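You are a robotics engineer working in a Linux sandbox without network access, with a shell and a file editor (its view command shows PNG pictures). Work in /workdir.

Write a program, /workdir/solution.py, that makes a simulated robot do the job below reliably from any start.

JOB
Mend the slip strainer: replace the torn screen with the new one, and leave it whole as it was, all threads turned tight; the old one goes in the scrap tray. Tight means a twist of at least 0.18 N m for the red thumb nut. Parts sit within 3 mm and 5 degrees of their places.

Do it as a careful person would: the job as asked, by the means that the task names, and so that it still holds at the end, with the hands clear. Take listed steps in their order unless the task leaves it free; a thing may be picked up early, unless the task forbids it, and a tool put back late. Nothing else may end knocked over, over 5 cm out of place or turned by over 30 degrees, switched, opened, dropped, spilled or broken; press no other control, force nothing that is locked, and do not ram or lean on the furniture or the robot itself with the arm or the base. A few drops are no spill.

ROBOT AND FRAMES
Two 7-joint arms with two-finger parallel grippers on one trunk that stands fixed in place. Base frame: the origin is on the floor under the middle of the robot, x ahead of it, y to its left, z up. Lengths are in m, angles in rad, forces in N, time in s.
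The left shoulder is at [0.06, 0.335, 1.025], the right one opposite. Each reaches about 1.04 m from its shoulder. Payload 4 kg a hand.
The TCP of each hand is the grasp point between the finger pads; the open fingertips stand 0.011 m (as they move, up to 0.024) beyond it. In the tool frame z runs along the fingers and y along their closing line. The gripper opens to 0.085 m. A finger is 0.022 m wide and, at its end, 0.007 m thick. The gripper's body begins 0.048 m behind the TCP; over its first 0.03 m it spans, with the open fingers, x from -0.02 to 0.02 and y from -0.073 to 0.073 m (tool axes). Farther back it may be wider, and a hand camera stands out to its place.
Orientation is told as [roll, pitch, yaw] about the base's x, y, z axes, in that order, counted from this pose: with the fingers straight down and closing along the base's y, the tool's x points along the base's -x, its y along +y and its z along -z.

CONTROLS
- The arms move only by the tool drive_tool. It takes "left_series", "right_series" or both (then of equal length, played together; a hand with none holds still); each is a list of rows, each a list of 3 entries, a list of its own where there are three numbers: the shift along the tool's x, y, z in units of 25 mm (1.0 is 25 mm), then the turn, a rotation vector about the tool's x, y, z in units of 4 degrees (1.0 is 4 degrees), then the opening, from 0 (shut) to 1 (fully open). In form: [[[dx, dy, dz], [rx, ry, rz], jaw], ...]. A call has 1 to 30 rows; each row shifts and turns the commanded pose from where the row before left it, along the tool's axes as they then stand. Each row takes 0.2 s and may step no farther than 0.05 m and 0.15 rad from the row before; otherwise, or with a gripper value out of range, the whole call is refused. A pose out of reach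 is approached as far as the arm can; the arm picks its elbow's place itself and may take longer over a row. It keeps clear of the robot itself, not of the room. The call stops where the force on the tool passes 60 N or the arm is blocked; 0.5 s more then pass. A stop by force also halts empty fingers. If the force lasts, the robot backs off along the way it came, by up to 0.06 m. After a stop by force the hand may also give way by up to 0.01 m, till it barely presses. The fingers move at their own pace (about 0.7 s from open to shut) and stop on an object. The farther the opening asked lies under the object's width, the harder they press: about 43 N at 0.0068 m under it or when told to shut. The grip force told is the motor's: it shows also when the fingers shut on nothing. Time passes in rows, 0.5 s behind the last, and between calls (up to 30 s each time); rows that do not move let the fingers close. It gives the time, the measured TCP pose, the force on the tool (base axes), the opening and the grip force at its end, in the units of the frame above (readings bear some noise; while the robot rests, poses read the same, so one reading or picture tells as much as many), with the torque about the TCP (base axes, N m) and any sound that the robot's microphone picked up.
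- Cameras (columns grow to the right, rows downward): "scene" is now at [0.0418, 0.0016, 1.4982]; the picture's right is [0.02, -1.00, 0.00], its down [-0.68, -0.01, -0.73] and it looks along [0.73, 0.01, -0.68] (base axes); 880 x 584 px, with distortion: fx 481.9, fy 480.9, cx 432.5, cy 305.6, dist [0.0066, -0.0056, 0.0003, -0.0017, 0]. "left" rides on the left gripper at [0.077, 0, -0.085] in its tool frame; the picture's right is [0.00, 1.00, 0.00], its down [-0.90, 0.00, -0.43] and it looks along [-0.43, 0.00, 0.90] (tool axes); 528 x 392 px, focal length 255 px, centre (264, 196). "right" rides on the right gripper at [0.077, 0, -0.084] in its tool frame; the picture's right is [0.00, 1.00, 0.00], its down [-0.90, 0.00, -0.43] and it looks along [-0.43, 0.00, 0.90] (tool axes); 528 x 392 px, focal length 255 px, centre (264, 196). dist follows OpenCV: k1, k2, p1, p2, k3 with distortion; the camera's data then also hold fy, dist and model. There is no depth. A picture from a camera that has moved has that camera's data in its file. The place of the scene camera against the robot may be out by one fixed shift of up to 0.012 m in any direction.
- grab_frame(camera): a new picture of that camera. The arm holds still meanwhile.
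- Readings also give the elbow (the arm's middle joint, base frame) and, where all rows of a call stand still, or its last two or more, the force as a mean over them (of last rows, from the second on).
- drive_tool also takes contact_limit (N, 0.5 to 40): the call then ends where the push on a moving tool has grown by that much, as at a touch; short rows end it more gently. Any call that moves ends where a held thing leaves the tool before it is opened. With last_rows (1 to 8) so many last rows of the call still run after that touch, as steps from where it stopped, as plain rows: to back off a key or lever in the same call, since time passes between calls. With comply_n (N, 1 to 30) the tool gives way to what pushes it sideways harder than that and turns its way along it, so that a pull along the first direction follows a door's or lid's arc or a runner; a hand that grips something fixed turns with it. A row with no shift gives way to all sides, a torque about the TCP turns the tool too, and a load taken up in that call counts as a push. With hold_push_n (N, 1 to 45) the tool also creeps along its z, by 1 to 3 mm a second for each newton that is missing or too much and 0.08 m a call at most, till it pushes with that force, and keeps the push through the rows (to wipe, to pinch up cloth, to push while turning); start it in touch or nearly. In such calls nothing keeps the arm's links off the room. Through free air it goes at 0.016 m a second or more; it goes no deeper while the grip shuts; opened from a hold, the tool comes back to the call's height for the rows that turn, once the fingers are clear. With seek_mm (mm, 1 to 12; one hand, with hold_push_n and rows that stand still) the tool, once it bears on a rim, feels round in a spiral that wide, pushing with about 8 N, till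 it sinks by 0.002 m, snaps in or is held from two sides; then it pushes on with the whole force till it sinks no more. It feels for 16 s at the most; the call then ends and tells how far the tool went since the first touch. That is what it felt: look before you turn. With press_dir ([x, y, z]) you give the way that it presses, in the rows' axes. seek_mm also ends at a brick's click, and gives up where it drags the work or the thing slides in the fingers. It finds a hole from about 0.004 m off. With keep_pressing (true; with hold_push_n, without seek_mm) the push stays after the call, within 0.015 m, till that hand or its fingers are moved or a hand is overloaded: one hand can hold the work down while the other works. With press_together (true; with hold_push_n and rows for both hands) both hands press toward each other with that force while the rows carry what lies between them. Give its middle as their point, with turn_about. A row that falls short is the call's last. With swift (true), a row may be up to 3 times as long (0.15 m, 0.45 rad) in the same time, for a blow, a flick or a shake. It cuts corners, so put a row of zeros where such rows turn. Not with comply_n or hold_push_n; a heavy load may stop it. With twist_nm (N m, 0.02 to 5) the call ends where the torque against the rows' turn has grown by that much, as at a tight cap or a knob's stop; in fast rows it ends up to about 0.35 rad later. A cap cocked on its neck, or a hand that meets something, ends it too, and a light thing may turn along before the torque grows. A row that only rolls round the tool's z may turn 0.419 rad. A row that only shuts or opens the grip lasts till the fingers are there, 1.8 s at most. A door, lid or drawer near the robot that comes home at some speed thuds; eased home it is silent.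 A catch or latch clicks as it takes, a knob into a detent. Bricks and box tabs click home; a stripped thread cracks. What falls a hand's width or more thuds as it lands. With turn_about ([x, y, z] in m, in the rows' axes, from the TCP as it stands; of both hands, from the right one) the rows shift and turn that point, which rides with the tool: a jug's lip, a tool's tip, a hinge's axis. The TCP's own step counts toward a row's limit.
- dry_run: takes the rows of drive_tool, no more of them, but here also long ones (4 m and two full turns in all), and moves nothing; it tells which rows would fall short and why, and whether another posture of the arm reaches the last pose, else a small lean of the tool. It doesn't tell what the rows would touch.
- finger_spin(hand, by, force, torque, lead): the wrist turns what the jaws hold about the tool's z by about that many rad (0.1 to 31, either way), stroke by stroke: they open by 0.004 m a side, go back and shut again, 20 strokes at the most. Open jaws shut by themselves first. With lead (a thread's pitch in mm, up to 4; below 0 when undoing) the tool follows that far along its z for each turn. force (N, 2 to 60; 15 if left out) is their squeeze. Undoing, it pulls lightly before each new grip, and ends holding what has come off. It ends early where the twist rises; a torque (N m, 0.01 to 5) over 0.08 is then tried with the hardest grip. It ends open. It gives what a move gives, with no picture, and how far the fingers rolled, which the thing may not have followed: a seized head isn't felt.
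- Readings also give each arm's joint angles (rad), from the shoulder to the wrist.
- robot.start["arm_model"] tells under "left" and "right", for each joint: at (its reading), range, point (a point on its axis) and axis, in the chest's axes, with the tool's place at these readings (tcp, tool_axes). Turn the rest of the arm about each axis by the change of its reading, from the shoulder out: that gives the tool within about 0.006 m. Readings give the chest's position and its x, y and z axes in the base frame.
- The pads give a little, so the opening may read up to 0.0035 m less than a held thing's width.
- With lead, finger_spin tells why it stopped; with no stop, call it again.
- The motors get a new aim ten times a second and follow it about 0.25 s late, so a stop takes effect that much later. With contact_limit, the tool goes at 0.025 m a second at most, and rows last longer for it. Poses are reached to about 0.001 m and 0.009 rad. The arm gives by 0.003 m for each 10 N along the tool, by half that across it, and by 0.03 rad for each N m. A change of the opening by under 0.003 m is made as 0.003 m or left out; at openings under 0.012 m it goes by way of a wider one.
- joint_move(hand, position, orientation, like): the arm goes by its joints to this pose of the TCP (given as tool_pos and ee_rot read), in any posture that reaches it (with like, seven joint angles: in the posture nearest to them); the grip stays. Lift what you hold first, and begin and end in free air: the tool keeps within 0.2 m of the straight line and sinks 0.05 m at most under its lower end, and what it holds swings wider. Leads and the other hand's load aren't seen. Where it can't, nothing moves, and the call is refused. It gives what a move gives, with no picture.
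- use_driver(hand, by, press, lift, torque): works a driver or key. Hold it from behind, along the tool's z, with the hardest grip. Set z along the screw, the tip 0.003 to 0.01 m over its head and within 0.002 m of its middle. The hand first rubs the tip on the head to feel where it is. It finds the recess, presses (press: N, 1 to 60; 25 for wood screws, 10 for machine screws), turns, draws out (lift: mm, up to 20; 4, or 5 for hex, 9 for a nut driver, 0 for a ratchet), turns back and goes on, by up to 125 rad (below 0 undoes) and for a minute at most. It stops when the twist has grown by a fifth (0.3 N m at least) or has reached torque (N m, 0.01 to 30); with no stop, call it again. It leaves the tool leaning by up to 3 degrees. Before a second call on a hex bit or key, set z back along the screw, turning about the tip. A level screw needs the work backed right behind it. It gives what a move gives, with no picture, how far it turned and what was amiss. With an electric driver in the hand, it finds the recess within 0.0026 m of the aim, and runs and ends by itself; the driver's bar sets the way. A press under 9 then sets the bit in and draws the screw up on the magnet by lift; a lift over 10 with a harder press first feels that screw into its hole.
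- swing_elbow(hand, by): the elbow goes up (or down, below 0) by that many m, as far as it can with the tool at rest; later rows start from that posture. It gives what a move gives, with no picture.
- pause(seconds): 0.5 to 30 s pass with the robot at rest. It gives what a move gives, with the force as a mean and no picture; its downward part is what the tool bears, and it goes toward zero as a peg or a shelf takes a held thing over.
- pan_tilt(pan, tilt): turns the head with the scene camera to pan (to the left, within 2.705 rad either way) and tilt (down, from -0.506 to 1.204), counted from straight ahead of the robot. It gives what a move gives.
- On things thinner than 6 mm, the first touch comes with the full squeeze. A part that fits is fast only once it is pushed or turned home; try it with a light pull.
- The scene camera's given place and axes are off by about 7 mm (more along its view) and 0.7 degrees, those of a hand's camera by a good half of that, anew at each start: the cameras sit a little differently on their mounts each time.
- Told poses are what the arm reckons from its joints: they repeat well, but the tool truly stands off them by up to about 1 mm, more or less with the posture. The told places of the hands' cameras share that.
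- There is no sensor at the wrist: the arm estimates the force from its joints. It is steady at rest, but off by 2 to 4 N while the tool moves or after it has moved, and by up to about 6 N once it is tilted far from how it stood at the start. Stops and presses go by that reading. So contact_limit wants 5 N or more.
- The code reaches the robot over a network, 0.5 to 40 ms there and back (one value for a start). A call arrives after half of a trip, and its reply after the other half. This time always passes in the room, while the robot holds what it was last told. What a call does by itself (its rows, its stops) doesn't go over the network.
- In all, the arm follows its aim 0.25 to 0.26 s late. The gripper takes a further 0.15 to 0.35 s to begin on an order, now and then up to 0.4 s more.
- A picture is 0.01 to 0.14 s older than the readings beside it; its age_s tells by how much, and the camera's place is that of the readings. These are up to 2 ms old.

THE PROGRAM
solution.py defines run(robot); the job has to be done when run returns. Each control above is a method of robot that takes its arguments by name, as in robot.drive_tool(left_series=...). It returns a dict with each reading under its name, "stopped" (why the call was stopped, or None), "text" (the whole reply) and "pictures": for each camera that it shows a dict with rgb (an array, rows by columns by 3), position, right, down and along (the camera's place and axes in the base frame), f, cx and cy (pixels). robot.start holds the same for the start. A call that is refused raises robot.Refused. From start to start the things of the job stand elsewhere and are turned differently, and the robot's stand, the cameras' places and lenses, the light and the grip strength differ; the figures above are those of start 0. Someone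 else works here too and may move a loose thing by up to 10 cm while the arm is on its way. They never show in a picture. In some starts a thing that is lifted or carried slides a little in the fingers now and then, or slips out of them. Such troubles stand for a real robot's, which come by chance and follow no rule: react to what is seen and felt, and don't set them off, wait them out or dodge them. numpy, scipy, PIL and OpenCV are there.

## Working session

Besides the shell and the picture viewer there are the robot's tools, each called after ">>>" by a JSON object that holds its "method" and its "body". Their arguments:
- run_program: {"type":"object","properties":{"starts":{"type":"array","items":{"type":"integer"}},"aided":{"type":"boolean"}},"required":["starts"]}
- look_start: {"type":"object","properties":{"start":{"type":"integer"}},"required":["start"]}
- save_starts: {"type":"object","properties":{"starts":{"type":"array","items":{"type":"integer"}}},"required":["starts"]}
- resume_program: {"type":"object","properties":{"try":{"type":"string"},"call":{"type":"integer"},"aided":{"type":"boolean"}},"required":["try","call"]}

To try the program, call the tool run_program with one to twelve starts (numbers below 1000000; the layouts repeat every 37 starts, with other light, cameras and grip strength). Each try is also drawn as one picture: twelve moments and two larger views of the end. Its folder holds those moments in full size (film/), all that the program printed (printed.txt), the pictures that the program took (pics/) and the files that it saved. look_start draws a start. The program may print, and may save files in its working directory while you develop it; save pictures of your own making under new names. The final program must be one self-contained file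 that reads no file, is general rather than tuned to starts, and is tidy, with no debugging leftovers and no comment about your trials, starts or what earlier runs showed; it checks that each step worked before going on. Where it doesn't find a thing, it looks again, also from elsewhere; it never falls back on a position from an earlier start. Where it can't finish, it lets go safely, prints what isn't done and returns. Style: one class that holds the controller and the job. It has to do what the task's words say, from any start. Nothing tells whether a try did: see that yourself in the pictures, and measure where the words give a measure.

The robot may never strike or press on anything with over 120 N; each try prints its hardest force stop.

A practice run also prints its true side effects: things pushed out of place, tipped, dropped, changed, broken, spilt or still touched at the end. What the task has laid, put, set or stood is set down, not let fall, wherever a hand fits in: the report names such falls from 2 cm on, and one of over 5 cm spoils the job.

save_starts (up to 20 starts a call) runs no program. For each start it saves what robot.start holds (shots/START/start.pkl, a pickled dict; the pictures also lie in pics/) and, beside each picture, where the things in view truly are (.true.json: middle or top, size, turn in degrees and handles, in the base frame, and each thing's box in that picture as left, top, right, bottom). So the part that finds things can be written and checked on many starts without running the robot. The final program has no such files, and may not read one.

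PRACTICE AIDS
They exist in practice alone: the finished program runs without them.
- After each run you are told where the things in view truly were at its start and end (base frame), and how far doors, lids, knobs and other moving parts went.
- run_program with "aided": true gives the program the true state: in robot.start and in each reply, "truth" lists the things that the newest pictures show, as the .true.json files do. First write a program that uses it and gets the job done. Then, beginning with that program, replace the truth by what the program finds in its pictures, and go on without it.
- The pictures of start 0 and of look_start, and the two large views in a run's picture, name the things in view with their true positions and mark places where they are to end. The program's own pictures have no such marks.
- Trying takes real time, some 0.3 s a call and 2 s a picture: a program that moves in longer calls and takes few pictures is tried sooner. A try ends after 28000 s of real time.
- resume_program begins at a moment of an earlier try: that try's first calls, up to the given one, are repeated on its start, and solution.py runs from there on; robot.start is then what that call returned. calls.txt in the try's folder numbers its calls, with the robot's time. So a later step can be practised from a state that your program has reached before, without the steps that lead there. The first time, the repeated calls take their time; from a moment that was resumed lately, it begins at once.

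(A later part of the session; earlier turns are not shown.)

```bash
cd /workdir; sed -n 520,1060p w/main.py
```

```text
    free = np.flatnonzero(sigma)
    starts, cameras = [item.pose for item in guesses], [view.pose for view in views]
    x = np.zeros(len(sigma))

    def placed(values):
        moves = values.reshape(-1, 6)
        correction = nudged(np.eye(4), moves[-1])
        return ([nudged(start, move, item.axes) for start, move, item in zip(starts, moves, guesses)],
                [camera @ correction for camera in cameras])

    def misses(values):
        poses, eyes = placed(values)
        return np.concatenate([((project(views[m.view], apply(poses[m.guess], m.points), eyes[m.view]) - m.edge)
                                * m.normals).sum(axis=1) for m in matches])

    for span in spans:
        matches = match_edges(views, guesses, placed(x)[0], span)
        if not matches:
            break
        weights = np.concatenate([m.weight for m in matches])
        base, miss = x.copy(), misses(x)
        jacobian = np.stack([(misses(x + 1e-5 * np.eye(len(x))[k]) - miss) / 1e-5 * sigma[k] for k in free], axis=1)
        for scale in np.geomspace(span, max(span / 6, 0.4), 8):
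            left = miss + jacobian @ ((x - base)[free] / sigma[free])
            trust = 0.3 * weights / (1 + (left / scale) ** 2) ** 2 / max(scale, 1)
            normal = jacobian.T @ (jacobian * trust[:, None]) + np.eye(len(free))
            x[free] -= sigma[free] * np.linalg.solve(normal, jacobian.T @ (trust * left) + x[free] / sigma[free])
        for view, eye in zip(views, placed(x)[1]):
            view.pose = eye
    for item, pose in zip(guesses, placed(x)[0]):
        item.pose = twin_nearest(pose, item.pose, item.part.symmetry)
        rate(views, item)
    return nudged(np.eye(4), x[-6:])


def rate(views, item):
    """Sets how well the pictures bear a guess out. Hidden stretches of outline count neither for nor against it."""
    found, total, denied = np.zeros(len(views)), np.full(len(views), 1e-6), 0.0
    for v, view in enumerate(views):
        for line in item.part.features:
            points, normals = outline(view, item.pose, line)
            if not len(points):
                continue
            pixels = project(view, apply(item.pose, points))
            hit, any_edge = (weight * (np.abs(offset) < 1.3) for offset, weight in
                             (find_edges(view, pixels, normals, colour, 2) for colour in (line.colour, None)))
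            found[v] += hit.sum()
            total[v] += len(points)
            if line.colour not in (None, 'darker'):
                against = np.maximum(sample(view.maps['table'], pixels - 2.5 * normals),
                                     0.5 * (1 - any_edge) * sample(view.maps[line.colour], pixels + 2.5 * normals))
                denied += ((1 - hit) * against * sample(view.clear, pixels)).sum()
    item.seen, item.shares = found.sum() / total.sum(), found / total
    item.agreement = found.sum() / (found.sum() + denied + 1)
    item.merit, item.best_merit = (share * item.agreement ** 2 for share in (item.seen, item.shares.max()))
    item.good = found.sum() > 14 and item.seen > item.part.least[0] and item.agreement > item.part.least[1]


def brass_on_top(views, item):
    """Whether a nut's brass collar shows on the side where, by this guess, its top would be."""
    def brass(view, radius):
        pixels = project(view, apply(item.pose, circle(radius, 0.011, 16)))
        return sample(np.maximum(view.maps['yellow'], view.maps['wood']) * view.clear, pixels).mean()

    def shows_top(view):
        return item.pose[:3, 2] @ (view.pose - item.pose)[:3, 3] > -0.2 * distance(view.pose, item.pose)

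    return any((brass(view, 0.003) + brass(view, 0.006)) / 2 - brass(view, 0.014) > 0.22
               for view, share in zip(views, item.shares) if share > 0.3 and shows_top(view))


def scan(view, part, poses, shifts, step, count=4):
    """The few best of all these poses, each moved by each shift, by the colours on either side of their outlines."""
    peaks = []
    for pose in poses:
        score = np.zeros(len(shifts))
        lines = [line for line in part.features if line.colour not in (None, 'darker')]
        outlines = [outline(view, pose, line) for line in lines]
        thin = max(sum(len(points) for points, _ in outlines) // 70, 1)
        for line, (points, normals) in zip(lines, outlines):
            if len(points):
                points, across = apply(pose, points[::thin]), step * normals[::thin] @ view.pose[:3, :2].T
                for block_start in range(0, len(shifts), 5000):
                    batch = slice(block_start, block_start + 5000)
                    inner, outer = (project(view, shifts[batch, None] + points + k * across) for k in (-1, 1))
                    contrast = sample(view.maps[line.colour], inner) - sample(view.maps[line.colour], outer)
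                    score[batch] += (contrast * sample(view.clear, inner) * sample(view.clear, outer)).sum(axis=1)
        score *= thin / max(sum(len(points) for points, _ in outlines), 1)
        for _ in range(count):
            best = np.argmax(score)
            peaks.append((score[best], shifted(pose, shifts[best])))
            score[np.linalg.norm(shifts - shifts[best], axis=1) < 0.02] = -1
    chosen = []
    for score, pose in sorted(peaks, key=lambda peak: -peak[0]):
        if score > 0.08 and len(chosen) < count and all(distance(pose, other) > 0.015 or turn(pose, other) > 0.2
                                                        for other in chosen):
            chosen.append(pose)
    return chosen


def tumble(views, part, middle, extent):
    """The likeliest poses of a part that lies any way up within the extent around the middle, best first.
    Random poses climb toward the part's colours in all views at once."""
    random, corners = np.random.default_rng(0), body_points(part)[::3]
    turns = Rotation.random(20000, random_state=random)
    places = middle + random.uniform(-extent, extent, (len(turns), 3)) * [1, 1, 0.6]
    for scale in np.geomspace(1, 0.1, 12):
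        axes = turns.as_matrix()
        places[:, 2] = np.maximum(places[:, 2], TABLE - (axes[:, 2] @ corners.T).min(axis=1))
        score = np.zeros(len(places))
        for colour, points, weight in part.marks:
            placed = places[:, None] + points @ axes.transpose(0, 2, 1)
            for view in views:
                blur = 0.008 * scale * view.focal[0] / np.linalg.norm(view.pose[:3, 3] - middle)
                layer = cv2.GaussianBlur(view.maps[colour] * view.clear, (0, 0), blur)
                score += weight * sample(layer, project(view, placed)).mean(axis=1)
        order = np.argsort(-score)
        niches = np.round(np.c_[places / 0.025, axes[:, :, 2] / 0.6][order])
        best = order[np.sort(np.unique(niches, axis=0, return_index=True)[1])[:1000]]
        crowd = np.tril(np.linalg.norm(places[best, None] - places[best], axis=2) < 0.03).sum(axis=1)
        poses = [np.vstack([np.c_[axes[k], places[k]], [0, 0, 0, 1]]) for k in best[crowd <= 6][:14]]
        parents = np.repeat(best[crowd <= 25][:200], 30)
        noise = scale * random.normal(size=(len(parents), 6)) * (np.arange(len(parents)) % 30 / 29)[:, None]
        places = places[parents] + 0.015 * noise[:, :3]
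        turns = turns[parents] * Rotation.from_rotvec(0.6 * noise[:, 3:])
    return poses


def best_fit(views, guesses, spans):
    """The best borne out of these rival guesses, or None. The first one wins a close contest."""
    for item in guesses:
        fit(views, [item], spans)
    best = max(guesses, key=lambda item: item.merit * (1.15 if item is guesses[0] else 1), default=None)
    return best if best and best.good else None


def likeliest(fits):
    return max(filter(None, fits), key=lambda item: item.merit, default=None)


def cheapest(plans):
    return min(filter(None, plans), key=lambda plan: plan.cost, default=None)


def cell_of(points):
    index = np.round((points[..., :2] - CELLS[0, 0]) / CELL).astype(int)
    return tuple(np.moveaxis(np.clip(index, 0, np.array(CELLS.shape[:2]) - 1), -1, 0))


def footprint(corners):
    mask = np.zeros(CELLS.shape[:2], np.uint8)
    cv2.fillConvexPoly(mask, cv2.convexHull(np.stack(cell_of(corners)[::-1], axis=1).astype(np.int32)), 1)
    return mask


def widened(layer, radius):
    size = 2 * round(radius / CELL) + 1
    return cv2.dilate(layer, cv2.getStructuringElement(cv2.MORPH_ELLIPSE, (size, size)))


class StrainerRepair:
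    """The controller and the job. InterruptedError ends one step, RuntimeError the whole job."""

    def __init__(self, robot):
        self.robot = robot
        self.state = dict(robot.start)
        self.opening = {hand: FULL_OPENING for hand in SIDES}
        self.mounts = {camera: np.eye(4) for camera in MOUNT_SIGMA}
        self.hand = None
        self.load, self.hold = None, None
        self.tried = []
        self.ceiling = np.full(CELLS.shape[:2], TALLEST_STRANGER, np.float32)
        self.stand, self.tray, self.bridge = make_stand(), make_tray(), make_bridge()
        self.torn, self.new = make_screen('torn screen', 'yellow'), make_screen('new screen', 'green')
        self.nuts = [make_nut('first thumb nut'), make_nut('second thumb nut')]
        self.parts = [self.stand, self.tray, self.bridge, self.torn, self.new] + self.nuts
        self.torn.seat = self.new.seat = frame(SCREEN_SEAT * UP)
        self.bridge.seat = frame(BRIDGE_SEAT * UP)
        for nut, x in zip(self.nuts, (-STUD_SPAN, STUD_SPAN)):
            nut.seat = frame([x, 0, NUT_SEAT])
        self.mounted = [self.torn, self.bridge] + self.nuts

    # The job

    def run(self):
        try:
            self.survey()
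            for _ in range(2):
                self.work()
                self.inspect()
                if not self.undone():
                    print('The strainer is mended and the torn screen lies in the scrap tray.')
                    break
            else:
                raise RuntimeError('the parts do not stay in their places')
        except (RuntimeError, InterruptedError, self.robot.Refused) as trouble:
            print(f'Stopped: {trouble}. Not done: {"; ".join(self.undone() or ["the final check"])}.')
        self.withdraw()

    def undone(self):
        """The parts of the job that are still open, in words."""
        scrapped = self.torn not in self.mounted and self.has_arrived(self.torn, 'tray')
        fitted = self.new in self.mounted
        checks = [('torn screen into the scrap tray', scrapped), ('new screen into the strainer', fitted),
                  ('brush bridge back on', fitted and self.bridge in self.mounted)]
        return [task for task, done in checks + [(f'{nut.name} tight', nut.tight) for nut in self.nuts] if not done]

    def work(self):
        """Takes step after step until none is left. After a mishap the part is first looked for anew."""
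        lost = None
        for _ in range(MOST_STEPS):
            try:
                if lost:
                    self.find(lost)
                step, lost = self.next_step(), None
                if step is None:
                    return
                self.advance(*step)
            except InterruptedError as trouble:
                print(f'Trying again: {trouble}.')
                lost = lost or (None if self.load else step[0])
        raise RuntimeError('too many steps have failed')

    def next_step(self):
        """The part that is due as things stand, and whether it goes to its 'seat', the 'tray' or the 'table'.
        The strainer is opened, topmost part first, while the torn screen or a fallen nut is in it."""
        if self.load:
            return self.load, 'table'
        fallen_in = any(np.linalg.norm((nut.pose - self.stand.pose)[:2, 3]) < 0.05 for nut in self.nuts)
        covers = [part for part in self.nuts + [self.bridge] if not self.has_arrived(part, 'table')]
        if covers and (fallen_in or self.torn in self.mounted):
            return max(covers, key=lambda part: part.pose[2, 3]), 'table'
        if not self.has_arrived(self.torn, 'tray'):
            return self.torn, 'tray'
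        for part in [self.new, self.bridge] + self.nuts[::-1]:
            if part not in self.mounted or (part in self.nuts and not part.tight):
                return part, 'seat'
        return None

    def advance(self, part, destination):
        """Takes one step with a part toward its destination. A nut that binds on its way down comes off again."""
        if part in self.nuts and part in self.mounted:
            if destination == 'seat' and self.run_down(part):
                part.tight = self.tighten(part)
                return
            self.unscrew(part)
            destination = 'table'
        elif part is not self.load:
            destination = self.pick(part, destination)
        if self.place(part, destination) == 'seat' and self.has_arrived(part, 'seat'):
            self.mounted.append(part)

    def survey(self):
        """Finds the parts, calibrates the three cameras on the strainer and maps the table."""
        for hand in SIDES:
            self.use(hand)
            self.unwind_shoulder()
        self.park()
        strainer = assembly(self.stand, self.mounted)
        for pan, tilt in ((0.08, 0.82), (-0.3, 0.82), (0.45, 0.82), (0.08, 0.6)):
            self.call('pan_tilt', pan=pan, tilt=tilt)
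            overview = self.look('scene')
            if found := self.search([overview], strainer, frame([0.68, 0.05, TABLE]), (0.24, 0.45)):
                break
        else:
            raise RuntimeError('the strainer is nowhere to be seen')
        self.move_stand(found.pose)
        views = [view for hand in SIDES for view in self.calibrate(hand, strainer)]
        self.align(overview)
        for view in views + [overview]:
            self.chart(view)
        for part in (self.tray, self.new):
            if found := self.search([overview], part, frame([0.7, 0, TABLE + part.foot]), (0.26, 0.55)):
                part.pose = found.pose
            else:
                self.find(part)
        for part in self.parts:
            self.ceiling[widened(footprint(apply(part.pose, np.vstack(part.solids))), 0.015) > 0] = 0

    def inspect(self):
        """Looks the tray and the finished strainer over."""
        for part in [self.torn, self.tray] + self.mounted:
            if not self.look_at(part):
                self.find(part)
        for part in self.mounted:
            if distance(part.pose, self.stand.pose @ part.seat) > 0.004:
                raise RuntimeError(f'the {part.name} is not in its place')

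    def withdraw(self):
        """Sets down whatever is still held, on a bare spot or else where it is, and takes the hand away."""
        def let_go():
            self.move(at_height(self.tool(), TABLE), pace=0.005, contact_limit=6)
            self.release(self.load)

        for action in (lambda: self.load and self.place(self.load, 'table'), lambda: self.load and let_go(), self.park):
            try:
                action()
            except (RuntimeError, InterruptedError, self.robot.Refused) as trouble:
                print(f'While withdrawing: {trouble}.')

    # Threads

    def unscrew(self, nut):
        """Spins the nut up its stud until it comes off in the fingers."""
        nut.tight = False
        for _ in range(6):
            self.straddle(nut)
            if 'come off' in self.spin(-1, 30, LOOSENING_TORQUE)[0]:
                self.grip(0.0)
                self.take_over(nut, FINGERS_DOWN @ frame(-0.019 * UP))
                return
        raise InterruptedError(f'the {nut.name} does not come off')

    def run_down(self, nut):
        """Spins the nut down lightly until it binds. Returns whether it then lies on the bridge."""
        bound = False
        for _ in range(7):
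            self.straddle(nut)
            if bound:
                return nut.pose[2, 3] < TABLE + NUT_SEAT + 0.002
            bound = 'twist' in self.spin(1, 25, RUNNING_TORQUE)[0]
        return False

    def tighten(self, nut):
        """Turns the nut on until a fresh grip meets the tightening torque at once. Returns whether it did."""
        for turns in range(5):
            stop, rolled = self.spin(1, 25, TIGHTENING_TORQUE)
            self.straddle(nut)
            if turns and 'torque asked' in stop and rolled < 1.0:
                return nut.pose[2, 3] < TABLE + NUT_SEAT + 0.002
        return False

    def spinning_pose(self, nut):
        """The hand upright over the nut's stud, its fingertips just short of the nut's underside."""
        seat = apply(self.stand.pose, nut.seat[:3, 3])
        place = np.array([*(seat[:2] + nut.pose[:2, 3]) / 2, np.clip(nut.pose[2, 3], seat[2], seat[2] + 0.01) + 0.018])
        return hand_pose(place, middle_yaw(self.hand, place))

    def straddle(self, nut):
        """Centres the open fingers of the nearer hand on a nut that is on its stud, with the wrist unwound."""
        for _ in range(5):
            self.use(self.nearer_hand(nut.pose[:3, 3], 0.01))
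            goal = self.spinning_pose(nut)
            around = distance(goal, self.tool()) < 0.008
            if around:
                self.opening[self.hand] = nut.opening
                self.move(goal, unwind=True)
            else:
                self.travel(shifted(goal, nut.hover * UP), nut.opening)
            self.sight_on_stud(nut)
            if distance(goal, self.spinning_pose(nut)) < (0.006 if around else 0.02):
                goal = self.spinning_pose(nut)
                self.move(at_height(goal, self.tool()[2, 3]), exact=True)
                self.lower(goal)
                if around:
                    return
        raise InterruptedError(f'the {nut.name} does not stay where it was seen')

    def sight_on_stud(self, nut):
        """Measures where the stand is and how high the nut stands on its stud."""
        view = self.look()
        self.track_stand([view])
        seat = self.stand.pose @ nut.seat
        found = best_fit([view], [guess(nut, seat @ frame(z * UP, yaw), [0.0007, 0.0007, 0.004, 0, 0, 0.3])
                                  for z in (0.001, 0.006) for yaw in steps(np.pi / 12, np.pi / 12)], (6, 4, 3, 2))
        if not found:
            raise InterruptedError(f'the {nut.name} is not on its stud')
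        nut.pose = found.pose

    def spin(self, sense, force, torque):
        """One run of strokes on a nut; returns why it stopped and how far the fingers rolled."""
        reply = self.call('finger_spin', hand=self.hand, by=31 * sense, force=force, torque=torque,
                          lead=THREAD_PITCH_MM * sense)
        self.opening[self.hand] = self.width()
        rolled = reply['text'].partition('fingers rolled:')[2].split()
        return reply['stopped'] or '', abs(float(rolled[0])) if rolled else 0.0

    # Picking and placing

    def has_arrived(self, part, destination):
        if destination == 'table':
            return abs(part.pose[2, 3] - TABLE - part.foot) < 0.003 and lean(part.pose) < 0.1
        if destination == 'tray':
            return np.abs(apply(np.linalg.inv(self.tray.pose), part.pose[:3, 3])).max() < 0.035
        seat = self.seat(part)
        askew = abs(wrap(2 * (heading(part.pose) - heading(seat)))) / 2 if part is self.bridge else 0
        gap, tilt = (0.0045, 0.1) if part in self.nuts else (0.003, 0.04)
        return distance(part.pose, seat) < gap and lean(part.pose) < tilt and askew < 0.04

    def pick(self, part, destination):
        """Grasps a part so that it can go on to its destination, else to the table. Returns which of the two."""
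        for _ in range(5):
            plan = self.plan(part, destination) or self.plan(part, 'table') or self.plan_righting(part)
            if not plan:
                raise InterruptedError(f'no hand can take the {part.name} where it lies')
            self.use(plan.hand)
            if self.close_in(part, plan.grasp):
                self.grip(0.0)
                self.take_over(part, np.linalg.inv(self.tool()) @ part.pose)
                return plan.destination
        raise InterruptedError(f'the {part.name} does not stay where it was seen')

    def grips(self, part):
        return part.width[0] < self.width() < part.width[1]

    def take_over(self, part, hold):
        """Makes the part the hand's load, provided that the fingers have shut on it."""
        if not self.grips(part):
            self.release(part)
            raise InterruptedError(f'the fingers missed the {part.name}')
        if part in self.mounted:
            self.mounted.remove(part)
        self.load, self.hold, self.tried = part, hold, []

    def release(self, part):
        self.load = None
        self.grip(part.opening)
        self.move(backed(self.tool(), part.hover), pace=0.01)

    def close_in(self, part, grasp):
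        """Comes down to the grasp in stages, looking at each. False if the part turns out to lie elsewhere."""
        planned = part.pose
        self.tried.append(planned @ grasp)
        self.travel(backed(planned @ grasp, part.hover + 0.06), part.opening)
        for height in (part.hover, 0.0, None):
            before = part.pose
            if not self.track(part, self.look()):
                raise InterruptedError(f'the {part.name} is not where it was')
            if distance(part.pose, planned) > 0.02 or turn(part.pose, planned) > 0.45:
                return False
            if height is None:
                return distance(part.pose, before) < 0.004
            self.lower(backed(part.pose @ grasp, part.hover))
            if not height:
                self.lower(part.pose @ grasp)

    def place(self, part, destination):
        """Carries the held part to its destination, or to a refuge if it can't go there as it is held,
        sets it down by touch and looks where it has ended up. Returns where it went."""
        self.move(shifted(self.tool(), min(part.entry + 0.005, part.lift) * UP), pace=0.006)
        self.watch_load()
        for attempt in range(6):
            for destination in [destination] * (attempt < 3) + self.refuges(part):
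                if (goal := self.choose_goal(part, destination)) is not None:
                    break
            if goal is None:
                destination = 'table'
                self.hand_over(part)
            elif self.set_down(part, destination, goal):
                break
        else:
            raise RuntimeError(f'the {part.name} cannot be set down')
        self.release(part)
        view = self.look()
        if destination == 'seat':
            self.track_stand([view])
        if not self.track(part, view):
            raise InterruptedError(f'the {part.name} is not where it was set down')
        return destination

    def hand_over(self, part):
        """Rights a part that is held the wrong way up: the other hand takes it by its top, above the table."""
        giver, side = self.hand, SIDES[self.hand]
        self.travel(hand_pose(MEETING, middle_yaw(giver, MEETING)))
        self.watch_load()
        first = np.linalg.inv(self.hold)
        if not (plan := self.plan_hand_over(part, giver, first)):
            return
        taker, grasp = plan.hand, plan.grasp
        slant = np.arccos(np.clip(first[:3, 2] @ grasp[:3, 2], -1, 1)) / 2
        inward = [[0, k * np.sin(slant), -np.cos(slant)] for k in (-side, side)]
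        shown = frame(MEETING)
        shown[:3, :3] = Rotation.align_vectors(inward + [UP], [first[:3, 2], grasp[:3, 2], first[:3, 0]],
                                               [1, 1, 0.05])[0].as_matrix()
        self.swing(shown @ first)
        self.watch_load()
        self.hand, self.load, keeper = taker, None, giver
        try:
            self.grip(part.opening)
            self.swing(backed(part.pose @ grasp, 0.12, part.pose[:3, 2]))
            for gap in (part.hover, 0.0):
                self.lower(backed(part.pose @ grasp, gap, part.pose[:3, 2]))
            self.grip(0.0)
            if self.grips(part):
                self.hand, self.hold, keeper = giver, np.linalg.inv(self.tool()) @ part.pose, taker
        finally:
            try:
                self.grip(part.opening)
                self.move(self.tool() @ frame(-0.1 * UP), pace=0.01)
                self.swing(waiting_pose(self.hand))
            finally:
                self.hand, self.load = keeper, part
            self.swing(hand_pose(MEETING, middle_yaw(keeper, MEETING)))
        self.watch_load()

    def set_down(self, part, destination, goal):
        """Lowers the held part onto the goal. False, with the part lifted again, if it doesn't get there."""
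        base = {'seat': self.stand, 'tray': self.tray, 'table': Record(pose=np.eye(4))}[destination]
        relative = np.linalg.inv(base.pose) @ goal
        entry = part.entry if destination == 'seat' else 0.012

        def aim(height):
            return shifted(base.pose @ relative, height * UP) @ np.linalg.inv(self.hold)

        self.carry(aim(max(entry, 0.025)))
        views, touches = [], 0
        for _ in range(4):
            before = aim(entry)
            views.append(self.watch_load())
            if destination == 'seat':
                self.track_stand(views)
            elif destination == 'tray':
                self.track(self.tray, views[-1])
            if distance(before, aim(entry)) > 0.02 or turn(before, aim(entry)) > 0.15:
                return False
            if touches > 1 or distance(self.tool(), aim(entry)) < (0.001 if destination == 'seat' else 0.004):
                break
            self.move(at_height(aim(entry), max(self.tool()[2, 3], aim(entry)[2, 3])), pace=0.01)
            touches += not self.lower(aim(entry), strict=False)
        if distance(self.tool(), aim(entry)) < 0.004:
            self.move(aim(entry), exact=True)
            if self.touch_down(aim(-0.008), goal, destination == 'seat'):
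                return True
        self.tried.append(aim(0.0))
        self.move(shifted(self.tool(), entry * UP), pace=0.006)
        self.watch_load()
        return False

    def touch_down(self, limit, goal, snug):
        """Sinks toward the limit until the load bears; a snug fit is felt for. Returns whether it is at the goal."""
        def is_down():
            self.watch_load()
            return self.load.pose[2, 3] < goal[2, 3] + (0.0028 if snug else 0.01)

        self.move(limit, pace=0.0015, contact_limit=6)
        if is_down():
            return True
        if snug:
            self.drive([self.row()] * 3, hold_push_n=8, seek_mm=3, press_dir=(-self.tool()[2, :3]).tolist())
        return snug and is_down()
```

```bash
cd /workdir; sed -n 1060,1566p w/main.py
```

```text
    # Planning

    def seat(self, part):
        """Where the part is let go on the stand; a nut then still has its thread to run down."""
        return shifted(self.stand.pose @ part.seat, NUT_LEAD_IN * UP * (part in self.nuts))

    def goals(self, part, destination):
        """The poses in which the part may be set down, each with a cost."""
        if destination == 'table':
            return self.free_spots(part)
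        if part is self.bridge:
            return [(0.0, self.seat(part)), (6.0, self.seat(part) @ frame(yaw=np.pi))]
        middle = self.seat(part) if destination == 'seat' else shifted(self.tray.pose, (TRAY_FLOOR + part.foot) * UP)
        return [(0.0, middle @ frame(yaw=angle)) for angle in np.arange(24) * np.pi / 12]

    def refuges(self, part):
        """Where a part may be put in between. The table can be too crowded for the bridge."""
        return ['table', 'seat'] if part is self.bridge else ['table']

    def free_spots(self, part):
        """Bare places on the table with room around them, a short clear way from the part and from its seat,
        well inside the table's edge and out of the later steps' way."""
        taken = [(other, other.pose) for other in self.parts if other is not part]
        if part in self.nuts and self.torn in self.mounted and (later := self.plan(self.bridge, 'table')):
            taken.append((self.bridge, later.goal))
        free = self.bare_table().astype(np.uint8)
        inside = cv2.distanceTransform(footprint(CELLS[free > 0]), cv2.DIST_L2, 5) * CELL
        for other, pose in taken:
            free[widened(footprint(apply(pose, np.vstack(other.solids))), 0.005) > 0] = 0
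        room = cv2.distanceTransform(free, cv2.DIST_L2, 5) * CELL
        places = CELLS[::2, ::2][room[::2, ::2] > 0.015]
        home, size = self.seat(part)[:3, 3], np.abs(body_points(part)[:, :2]).max()
        hands = [self.nearer_hand(home)] if part in self.nuts else SIDES
        reach = np.min([np.linalg.norm(places - shoulder(hand)[:2], axis=1) for hand in hands], axis=0)
        base = 30 * np.maximum(reach - 0.66, 0) + 300 * np.maximum(0.13 + size / 4 - inside[cell_of(places)], 0) ** 2
        pitfalls = widened(self.strangers(), 0.02 + size / 2) | footprint(apply(self.stand.pose, circle(0.06, 0)))
        if part in self.nuts:
            pitfalls |= footprint(apply(self.tray.pose, self.tray.solids[0]))
        for end in (home[:2], part.pose[:2, 3]):
            way = end + np.linspace(0, 1, 12)[:, None, None] * (places - end)
            base += 8 * np.linalg.norm(places - end, axis=1) + 4 * pitfalls[cell_of(way)].mean(axis=0)
        if part is not self.new and self.new not in self.mounted:
            base += 30 * np.maximum(0.15 - np.linalg.norm(places - self.new.pose[:2, 3], axis=1), 0)
        spots = []
        for yaw in np.arange(24) * np.pi / 12:
            edge = apply(frame(yaw=yaw), body_points(part))[:, :2]
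            gap = room[cell_of(places[:, None] + edge)].min(axis=1)
            cost = base + 80 * np.maximum(0.05 - gap, 0) + 1500 * np.maximum(0.018 - gap, 0)
            for _ in range(min(20, len(places))):
                best = np.argmin(cost)
                spots.append((cost[best], frame([*places[best], TABLE + part.foot], yaw)))
                cost[np.linalg.norm(places - places[best], axis=1) < 0.04] = np.inf
        return sorted(spots, key=lambda spot: spot[0])

    def ways_to_take(self, part):
        """The cost, hand and grasp of each way to take the part as it lies, cheapest first."""
        terrain, points = self.terrain(part), gripper_points(part.opening)
        ways = []
        for cost, grasp in grasps(part, part.pose[2, :3]):
            tool = part.pose @ grasp
            cost += self.futility(tool, 0.01, 0.2)
            for hand in SIDES:
                effort = self.strain(hand, tool, part.lift, terrain, points) + 0.5 * (hand != self.hand)
                ways.append((cost + effort, hand, grasp))
        return sorted((way for way in ways if way[0] < HOPELESS), key=lambda way: way[0])

    def plan(self, part, destination, ways=None):
        """The cheapest hand, grasp and goal for taking the part from where it lies to the destination, or None."""
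        goals, terrain, points = self.goals(part, destination), self.terrain(part), gripper_points(part.opening)
        best, least = None, HOPELESS
        for cost, hand, grasp in self.ways_to_take(part) if ways is None else ways:
            for extra, goal in goals if lean(grasp @ FINGERS_DOWN) < STEEPEST_HAND else ():
                if cost + extra < least:
                    total = cost + extra + self.strain(hand, goal @ grasp, part.lift, terrain, points)
                    if total < least:
                        least = total
                        best = Record(cost=total, hand=hand, grasp=grasp, goal=goal, destination=destination)
        return best

    def plan_hand_over(self, part, giver, first):
        """The cheapest way for the other hand to take a part over from this grasp and set it down, or None."""
        taker = next(hand for hand in SIDES if hand != giver)
        ways = sorted(((cost, taker, grasp) for cost, grasp in second_grasps(part, first)), key=lambda way: way[0])
        return cheapest(self.plan(part, destination, ways) for destination in self.refuges(part))

    def plan_righting(self, part):
        """The cheapest hand and grasp for a fallen part, or None. One that is far from upright needs both hands."""
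        plans = []
        for cost, hand, grasp in self.ways_to_take(part)[:12]:
            both = lean(grasp @ FINGERS_DOWN) > EASY_TILT + SELF_RIGHTING
            cost += min((extra for extra, _ in second_grasps(part, grasp)), default=HOPELESS) if both else 3
            plans.append(Record(cost=cost, hand=hand, grasp=grasp, destination='table'))
        return cheapest(plans)

    def nearer_hand(self, place, loyalty=0.0):
        """The hand whose shoulder is nearer to the place; the working hand keeps the job if within loyalty."""
        return min(SIDES, key=lambda hand: np.linalg.norm(place - shoulder(hand)) - loyalty * (hand == self.hand))

    def choose_goal(self, part, destination):
        """The best pose in which to set the part down as it is held now, or None.
        On the table it may lean as far as it still falls upright."""
        terrain, points, grasp = self.terrain(part), gripper_points(part.opening), np.linalg.inv(self.hold)
        goals, excess = self.goals(part, destination), lean(grasp @ FINGERS_DOWN) - EASY_TILT
        if destination == 'table' and 0 < excess < SELF_RIGHTING + 0.05:
            axis = np.cross(UP, grasp[:3, 2])
            leaning = nudged(np.eye(4), np.r_[0, 0, 0, axis * excess / np.linalg.norm(axis)])
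            goals = [(extra, shifted(goal @ leaning, -clearance(part, goal @ leaning) * UP)) for extra, goal in goals]
        cost, goal = min(((extra + self.strain(self.hand, goal @ grasp, part.lift, terrain, points)
                           + self.futility(goal @ grasp, 0.04, 0.8) + 1.2 * turn(goal, part.pose), goal)
                          for extra, goal in goals), key=lambda choice: choice[0], default=(HOPELESS, None))
        return goal if cost < HOPELESS else None

    def futility(self, tool, gap, angle):
        """The cost of a hand pose for being within that gap and angle of poses that were tried in vain."""
        return 4 * sum(distance(tool, earlier) < gap and turn(tool, earlier) < angle for earlier in self.tried)

    @staticmethod
    def strain(hand, tool, lift, terrain, points):
        """What speaks against a hand pose: reach, wrist travel, lean and nearness to other things."""
        if not is_workable(hand, tool, lift) or (placed := apply(tool, points))[:, 2].min() < TABLE - 0.003:
            return HOPELESS
        stretch = max(np.linalg.norm(wrist_offset(hand, pose)) for pose in (tool, shifted(tool, lift * UP)))
        wind, tilt = wrist_wind(hand, tool), lean(tool @ FINGERS_DOWN)
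        close, near = (np.clip(layer[cell_of(placed)] - placed[:, 2], 0, 0.03) for layer in terrain)
        return (100 * max(stretch - EASY_REACH, 0) + 0.3 * wind ** 2 + 3 * tilt ** 2 + 2 * tilt
                + min(1000 * close.max(), 8) + 18 * close.sum() / (close.sum() + 0.7) + 60 * near.max())

    # The map of the table

    def chart(self, view):
        """Enters what a view shows of bare table, and how high things can be where it shows none."""
        table = cv2.medianBlur(view.maps['table'], 5) * view.clear
        table = cv2.erode(table, np.ones((3, 3), np.uint8))
        for height in np.arange(0, TALLEST_STRANGER, 0.01):
            free = sample(table, project(view, np.dstack([CELLS, np.full(CELLS.shape[:2], TABLE + height)]))) > 0.5
            self.ceiling[free] = np.minimum(self.ceiling[free], height)

    def bare_table(self):
        """The one connected area that was seen to be table."""
        bare = (self.ceiling == 0).astype(np.uint8)
        for operation in (cv2.MORPH_CLOSE, cv2.MORPH_OPEN):
            bare = cv2.morphologyEx(bare, operation, np.ones((3, 3), np.uint8))
        patches = cv2.connectedComponents(bare, connectivity=4)[1]
        return patches == 1 + np.argmax(np.bincount(patches.ravel(), minlength=2)[1:])

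    def strangers(self):
        """Where things stand on the table that are no part of the job."""
        bare = self.bare_table()
        strange = cv2.erode(footprint(CELLS[bare]), np.ones((5, 5), np.uint8)) & (self.ceiling > 0) & ~bare
        return cv2.morphologyEx(strange, cv2.MORPH_OPEN, np.ones((2, 2), np.uint8))

    def terrain(self, without):
        """The height of everything but one part over each cell, with a narrow and with a wide margin."""
        if not self.bare_table().any():
            return [np.full(self.ceiling.shape, TABLE + 0.16)] * 2
        heights = TABLE + self.strangers() * np.maximum(self.ceiling, LOWEST_STRANGER)
        for part in self.parts:
            if part is not without and part.pose is not None:
                for corners in (apply(part.pose, solid) for solid in part.solids):
                    heights = np.maximum(heights, footprint(corners) * np.float32(corners[:, 2].max()))
        return widened(heights, 0.005), widened(heights, 0.02)

    # Seeing

    def look(self, camera=None):
        camera = camera or self.hand
        picture = self.call('grab_frame', camera=camera)['pictures'][camera]
        fingers = [apply(self.tool(), solid) for solid in finger_solids(self.width())] if camera in SIDES else ()
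        return masked(make_view(picture, self.mounts[camera]), fingers)

    def calibrate(self, hand, strainer):
        """Views the strainer from several sides and solves for its pose and the hand camera's mount together.
        If the views do not agree, it takes new ones from further up."""
        self.use(hand)
        for height in (0.22, 0.26, 0.3):
            views = []
            for wind, rise, pitch in ((1.5, 0.0, 0.0), (-0.3, 0.03, 0.35), (-1.2, -0.01, 0.0), (-2.4, 0.0, -0.25)):
                place = self.stand.pose[:3, 3] + (height + rise) * UP
                lookout = hand_pose(place, middle_yaw(hand, place) + SIDES[hand] * wind, pitch)
                self.move(within_reach(hand, lookout, 0.715), unwind=True)
                views.append(self.look())
            found = likeliest(self.search([view], strainer, self.stand.pose, (0.14, 0.14)) for view in views)
            whole = guess(strainer, (found or self.stand).pose, [0.02, 0.02, 0, 0, 0, 0.1])
            mount = fit(views, [whole], (16, 12, 8, 6, 4), MOUNT_SIGMA[hand])
            pieces = [guess(part, whole.pose @ (np.eye(4) if part is self.stand else part.seat),
                            [0.002, 0.002, 0, 0, 0, 0.02]) for part in (self.stand, self.torn, self.bridge)]
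            mount = mount @ fit(views, pieces, (5, 4, 3, 2, 2), MOUNT_SIGMA[hand])
            if all(piece.good and piece.agreement > 0.85 for piece in pieces[:2]):
                self.mounts[hand] = mount
                self.move_stand(pieces[0].pose)
                return views
        raise RuntimeError(f'the {hand} hand does not see the strainer clearly')

    def align(self, overview):
        """Corrects the scene camera so that it sees the strainer where the hands saw it."""
        strainer = assembly(self.stand, self.mounted)
        found = self.search([overview], strainer, self.stand.pose, (0.06, 0.06))
        if found:
            before = overview.pose
            overview.pose = shifted(before, (self.stand.pose - found.pose)[:3, 3])
            fit([overview], [guess(strainer, self.stand.pose, [0] * 6)], (3, 2, 2), MOUNT_SIGMA['scene'])
            self.mounts['scene'] = np.linalg.inv(before) @ overview.pose

    def search(self, views, part, around, extent):
        """The best fit of the part, resting like that pose within the extent around it, or None."""
        views = self.without_lookalikes(views, part)
        step = np.clip(4 * distance(views[-1].pose, around) / views[-1].focal[0], 0.003, 0.007)
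        shifts = np.stack(np.meshgrid(steps(extent[0], step), steps(extent[1], step), [0.0]), -1).reshape(-1, 3)
        yaws = steps(part.symmetry / 2, np.pi / 12 if part in self.nuts else np.pi / 36)[:-1] if part.symmetry else [0]
        turned = [around @ frame(yaw=yaw) for yaw in yaws]
        poses = [pose for view in views for pose in scan(view, part, turned, shifts, step)]
        return best_fit(views, [guess(part, pose, [0.01, 0.01, 0, 0, 0, 0.15]) for pose in poses], (10, 6, 4, 3, 2, 2))

    def standing(self, part, place, yaw=0.0):
        """The part's pose when it stands upright at that place: on the table, in the tray or on the stand's plate."""
        def over(base, *half_sizes):
            return (np.abs(apply(np.linalg.inv(base.pose), [*place, TABLE])[:2]) < half_sizes).all()

        if part in self.nuts and over(self.stand, 0.104, 0.064):
            return frame([*place, TABLE + PLATE_TOP + part.foot], yaw)
        in_tray = part is not self.tray and over(self.tray, 0.08, 0.08)
        return frame([*place, TABLE + TRAY_FLOOR * in_tray + part.foot], yaw)

    def without_lookalikes(self, views, part):
        """The views in which to seek a part: for a nut, the other red things are blanked out."""
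        others = [other for other in self.nuts + [self.tray] if part in self.nuts and other is not part]
        return [masked(view, [apply(other.pose, np.vstack(other.solids)) for other in others]) for view in views]

    def move_stand(self, pose):
        """Takes over a new pose of the stand for it and for what is mounted on it."""
        for part in self.mounted:
            part.pose = pose @ (part.seat if part.pose is None else np.linalg.inv(self.stand.pose) @ part.pose)
        self.stand.pose = pose

    def track_stand(self, views):
        """Refines the stand's pose, and seeks it further off if these views speak against it."""
        found = guess(self.stand, self.stand.pose, [0.002, 0.002, 0, 0, 0, 0.01])
        fit(views, [found], (6, 4, 3, 2, 2))
        if found.agreement < 0.85:
            other = self.search(views[-1:], self.stand, self.stand.pose, (0.13, 0.13))
            if other and other.merit > 1.3 * found.merit:
                found = other
        if found.good:
            self.move_stand(twin_nearest(found.pose, self.stand.pose, np.pi))
        return found.good

    def track(self, part, view):
        """Finds the part in a view, at or near where it was. Returns whether it is there."""
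        if part is self.stand or part in self.mounted:
            seen = self.track_stand([view])
            if part is self.stand:
                return seen
        level = self.standing(part, part.pose[:2, 3], heading(part.pose))
        rivals = []
        if distance(part.pose, level) < 0.004 and lean(part.pose) < 0.1:
            rivals = [best_fit([view], [guess(part, level, [0.005, 0.005, 0, 0, 0, 0.1])], (8, 5, 3, 2, 2)),
                      self.search([view], part, level, (0.13, 0.13))]
        if not rivals or (part is self.bridge and lean(part.pose) > 0.04):
            poses = [part.pose]
            if part.seat is not None and distance(part.pose, self.seat(part)) < 0.05:
                poses.append(twin_nearest(self.seat(part), part.pose, 0.0 if part in self.nuts else part.symmetry))
            sigma = [0.003, 0.003, 0.003, 0.03, 0.03, 0.1]
            rivals.append(best_fit([view], [guess(part, pose, sigma) for pose in poses], (8, 5, 3, 2, 2)))
        found = likeliest(rivals)
        if found:
            self.note(part, twin_nearest(found.pose, part.pose, part.symmetry))
        return found is not None

    def note(self, part, pose):
        """Takes over a part's measured pose. What was measured near the table, with nothing else about, lies on it."""
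        gap = clearance(part, pose)
        alone = self.terrain(part)[0][cell_of(apply(pose, body_points(part)))].max() < TABLE + 0.001
        part.pose = shifted(pose, -gap * UP * (gap < (0.01 if alone else 0.003)))
        if part in self.mounted and distance(part.pose, self.seat(part)) > 0.02:
            self.mounted.remove(part)
            part.tight = False

    def view_of(self, place, gap, wind=0.0, pitch=0.35):
        """The nearer hand's view of a place from that gap, the hand turned by wind from its outward pose."""
        self.use(self.nearer_hand(place, 0.08))
        aimed = hand_pose(place, azimuth(self.hand, place) + np.pi + wind, pitch)
        self.travel(within_reach(self.hand, aimed @ frame([0.33 * gap - 0.077, 0, 0.085 - 0.94 * gap]), 0.715),
                    FULL_OPENING)
        return self.look()

    def look_at(self, part):
        """Tracks a part in a hand's view from above. Returns whether it is there."""
        return self.track(part, self.view_of(part.pose[:3, 3], 0.25))

    def examine(self, part, place, gap, extent):
        """Views a place from three sides and fits the part within the extent around it, whichever way up it lies.
        Returns whether it is there."""
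        views = [self.view_of(place, gap, *slant) for slant in ((1.4, -0.1), (-1.4, -0.1), (0.0, 0.35))]
        self.track_stand(views)
        found = self.recognise(views, part, place, extent)
        if found:
            self.note(part, found.pose)
        return found is not None

    def recognise(self, views, part, place, extent):
        """The best fit of a part that stands or lies within the extent around the place, or None."""
        def fitted(poses):
            guesses = [guess(part, pose, [0.005] * 3 + [0.15] * 3) for pose in poses]
            best_fit(views, guesses, (8, 6, 4, 3, 2, 2))
            return sorted(guesses, key=lambda item: -item.merit)

        views = self.without_lookalikes(views, part)
        known = [part.pose] if part.pose is not None and np.linalg.norm(part.pose[:3, 3] - place) < 0.01 else []
        fallen = fitted(known + tumble(views, part, place, extent)) if part.marks else []
        if part in self.nuts:
            turns = [frame(yaw=np.pi / 8)] + [frame(0.0054 * UP, yaw, roll=np.pi) for yaw in (0, np.pi / 8)]
            fallen += fitted([item.pose @ other for item in fallen[:3] for other in turns])
        overhang = 0.015 if part is self.bridge else 0.006
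        rivals = [(item.merit, item) for item in fallen if item.good and clearance(part, item.pose) > -overhang]
        for roll in (0, np.pi) if part in self.nuts else (0,):
            if level := self.search(views, part, self.standing(part, place[:2]) @ frame(roll=roll), (extent, extent)):
                rivals.append((1.15 * level.merit, level))
        return max((rival for rival in rivals if rival[1].best_merit > part.least[2]
                    and not (part in self.nuts and brass_on_top(views, rival[1]))),
                   key=lambda rival: rival[0], default=(0, None))[1]

    def find(self, part):
        """Looks for a part around where it was last, then all over the table, and then at it from close by."""
        places = [(x, y) for y in (0.05, -0.2, 0.3, -0.42, 0.52) for x in (0.6, 0.8)]
        if part.pose is not None:
            places = [part.pose[:2, 3]] + sorted(places, key=lambda place: np.linalg.norm(place - part.pose[:2, 3]))
        for place in places:
            if self.examine(part, np.array([*place, TABLE + 0.04]), 0.34, 0.17):
                if self.examine(part, part.pose[:3, 3], 0.18 + np.abs(body_points(part)).max(), 0.03):
                    return
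        raise RuntimeError(f'the {part.name} is nowhere to be seen')

    def watch_load(self):
        """Measures how the held part lies in the fingers now, and returns the view."""
        part, tool = self.load, self.tool()
        view = self.look()
        sigma = [0.005, 0.001, 0.005, 0.03, 0.15, 0.3 if part in self.nuts else 0.05]
        expected = tool @ self.hold
        pads = tool @ frame([0, 0, 0.012])
        swings = [pads @ frame(pitch=angle) @ np.linalg.inv(pads) @ expected for angle in steps(0.8, 0.08)]
        slides = np.stack(np.meshgrid(steps(0.015, 0.003), [0.0], steps(0.015, 0.003)), -1).reshape(-1, 3)
        poses = [expected] + scan(view, part, swings, slides @ tool[:3, :3].T, 0.002)
        stayed, slid = (best_fit([view], [guess(part, pose, sigma, tool[:3, :3]) for pose in rivals], spans)
                        for rivals, spans in (([expected], (3, 2, 2)), (poses, (14, 10, 7, 5, 3, 2, 2))))
        found = slid if slid and (not stayed or slid.merit > 1.2 * stayed.merit) else stayed
        if found:
            self.hold = np.linalg.inv(tool) @ twin_nearest(found.pose, expected, part.symmetry)
        part.pose = tool @ self.hold
        return view

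    # Moving

    def call(self, control, **arguments):
        reply = getattr(self.robot, control)(**arguments)
        self.state.update(reply)
        return reply

    def tool(self):
        roll, pitch, yaw = self.state[f'{self.hand}_ee_rot']
        return frame(self.state[f'{self.hand}_tool_pos'], yaw, pitch, roll) @ FINGERS_DOWN

    def width(self):
        return max(self.state[f'{self.hand}_grip_width'], 0.0)

    def winding(self):
        return self.state[f'{self.hand}_joint angles'][6]

    def row(self, step=np.eye(4)):
        """A row for drive_tool that makes this step in the tool's frame, at the opening last asked for."""
        shift, degrees = step[:3, 3], Rotation.from_matrix(step[:3, :3]).as_rotvec(degrees=True)
        return [(shift / 0.025).tolist(), (degrees / 4).tolist(), min(self.opening[self.hand] / FULL_OPENING, 1.0)]

    def use(self, hand):
        """Makes this the working hand; the other one waits out of the way."""
        if self.hand not in (None, hand):
            self.park()
        self.hand = hand

    def park(self):
        self.travel(waiting_pose(self.hand))

    def unwind_shoulder(self):
        """Changes from a posture with the shoulder turned round backward, in which it would soon reach its end."""
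        joints, place, angles = (list(self.state[f'{self.hand}_{key}'])
                                 for key in ('joint angles', 'tool_pos', 'ee_rot'))
        if joints[1] < 0:
            with suppress(self.robot.Refused):
                self.call('joint_move', hand=self.hand, position=place, orientation=angles,
                          like=[0, 0.3, 0, 1.5, 0, 1.5, joints[6]])

    def drive(self, rows, **options):
        """Plays the rows and returns why they stopped early, if they did. Notices the loss of a held part."""
        stop = None
        for first in range(0, len(rows), 30):
            stop = self.call('drive_tool', **{f'{self.hand}_series': rows[first:first + 30]}, **options)['stopped']
            if self.load and self.width() < self.load.width[0]:
                part, self.load = self.load, None
                part.pose = self.tool() @ self.hold
                raise InterruptedError(f'the {part.name} slipped out of the fingers')
            if stop:
                break
        return stop

    def grip(self, opening):
        self.opening[self.hand] = opening
        self.drive([self.row()] * 5)

    def path(self, start, goal, pace, unwind):
        """Poses from the start straight to the goal. With unwind, the wrist goes round the way its range allows."""
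        hand = self.hand
        first = hand_angles(start, middle_yaw(hand, start[:3, 3]) - SIDES[hand] * self.winding())
        last = hand_angles(goal, middle_yaw(hand, goal[:3, 3]) if unwind else first[0])
        count = int(np.ceil(max(distance(start, goal) / pace, np.linalg.norm(last - first) / min(5 * pace, 0.13), 1)))
        poses = [start]
        for k in np.arange(1, count + 1) / count:
            place, angles = start[:3, 3] + (goal - start)[:3, 3] * k, first + (last - first) * k
            pose = within_reach(hand, hand_pose(place, *angles))
            shares = np.linspace(1, 0, int(distance(poses[-1], pose) / 0.04) + 2)[1:]
            poses += [shifted(pose, share * (poses[-1] - pose)[:3, 3]) for share in shares]
        return poses

    def move(self, goal, pace=0.025, unwind=False, exact=False, **options):
        """Moves straight to the goal, by pace a row. With options it returns the stop; else it makes sure to arrive."""
        goal = within_reach(self.hand, goal)
        for attempt in range(4):
            poses = self.path(self.tool(), goal, pace, unwind and not attempt)
            rows = [self.row(np.linalg.inv(before) @ after) for before, after in pairwise(poses)]
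            if options:
                return self.drive(rows, **options)
            stop = self.drive(rows + [self.row()] * 2)
            if stop and 'left the tool' not in stop:
                raise InterruptedError(f'the {self.hand} hand was stopped on its way')
            miss, twist = distance(self.tool(), goal), turn(self.tool(), goal)
            if (miss < 0.0007 and twist < 0.006) or (miss < 0.004 and twist < 0.03 and (attempt or not exact)):
                return None
            if miss > 0.004 and np.linalg.norm(self.state[f'{self.hand}_ft_force']) > 15:
                break
        raise InterruptedError(f'the {self.hand} hand does not reach its goal')

    def lower(self, goal, strict=True):
        """Goes down to the goal gently and returns whether it got there.
        At a touch it stops and, if strict, backs off and gives the attempt up."""
        start = self.tool()
        if distance(start, goal) > 0.002 and self.move(goal, pace=0.005, contact_limit=8):
            if distance(self.tool(), goal) > 0.003:
                if not strict:
                    return False
                self.move(start, pace=0.01)
                raise InterruptedError(f'the {self.hand} hand met something on its way down')
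        self.move(goal, exact=True)
        return True

    def wind_to(self, angle):
        """Rolls the hand about its own axis until the last joint stands at that angle."""
        roll = SIDES[self.hand] * (angle - self.winding())
        count = int(abs(roll) / 0.15) + 1
        self.drive([self.row(frame(yaw=roll / count))] * count + [self.row()] * 2)

    def swing(self, goal):
        """Goes to a very differently tilted pose in free air; the last joint is centred while the hand tilts."""
        self.wind_to(0.0)
        tilted = within_reach(self.hand, goal @ frame(yaw=heading(np.linalg.inv(goal) @ self.tool())), EASY_REACH)
        self.move(tilted)
        self.wind_to(wrap(self.winding() + SIDES[self.hand] * heading(np.linalg.inv(tilted) @ goal)))

    def carry(self, goal):
        """Takes the load to the goal. A nut is turned at the lower end of the way, where it would not fall far."""
        low, high = sorted((self.tool(), goal), key=lambda pose: pose[2, 3])
        turning = shifted(high, (low - high)[:3, 3])
        if self.load in self.nuts and turn(low, high) > 0.6 and is_workable(self.hand, turning, 0.1):
            self.travel(turning)
        self.travel(goal)

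    def travel(self, goal, opening=None):
        """Goes to the goal, or as near above it as is safe, in level legs that clear everything. A load is kept low."""
        heights, gripper = self.terrain(self.load)[1], gripper_points(max(opening or 0, self.width()))

        def safe_height(pose):
            load = [apply(self.hold, body_points(self.load))] if self.load else []
            placed = apply(pose, np.vstack([gripper] + load))
            return pose[2, 3] + (heights[cell_of(placed)] - placed[:, 2]).max() + 0.015

        def climb(pose, level):
            if self.load and level < self.tool()[2, 3] - 0.01:
                self.watch_load()
            level = max(level, safe_height(pose))
            if abs(level - self.tool()[2, 3]) > 0.003:
                self.move(at_height(pose, level), pace=0.015)

        way = self.path(self.tool(), goal, 0.02, True)
        needs = np.array([safe_height(pose) for pose in way])
        needs[[0, -1]] = np.maximum(needs[[0, -1]], [way[0][2, 3], goal[2, 3]])
        cuts = [0, len(way) - 1]
        for level in np.arange(needs.min() + 0.015, needs.max() - 0.03, 0.02) if self.load else ():
            for k in np.clip(np.flatnonzero(needs > level)[[0, -1]] + [-1, 1], 0, len(way) - 1):
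                if all(np.linalg.norm((way[k] - way[cut])[:2, 3]) > 0.045 for cut in cuts):
                    cuts.append(k)
        for first, last in pairwise(sorted(cuts)):
            climb(self.tool(), needs[first:last + 1].max())
            self.opening[self.hand] = opening or self.opening[self.hand]
            self.move(at_height(way[last], self.tool()[2, 3]), unwind=True)
        climb(goal, goal[2, 3])


def run(robot):
    StrainerRepair(robot).run()
```

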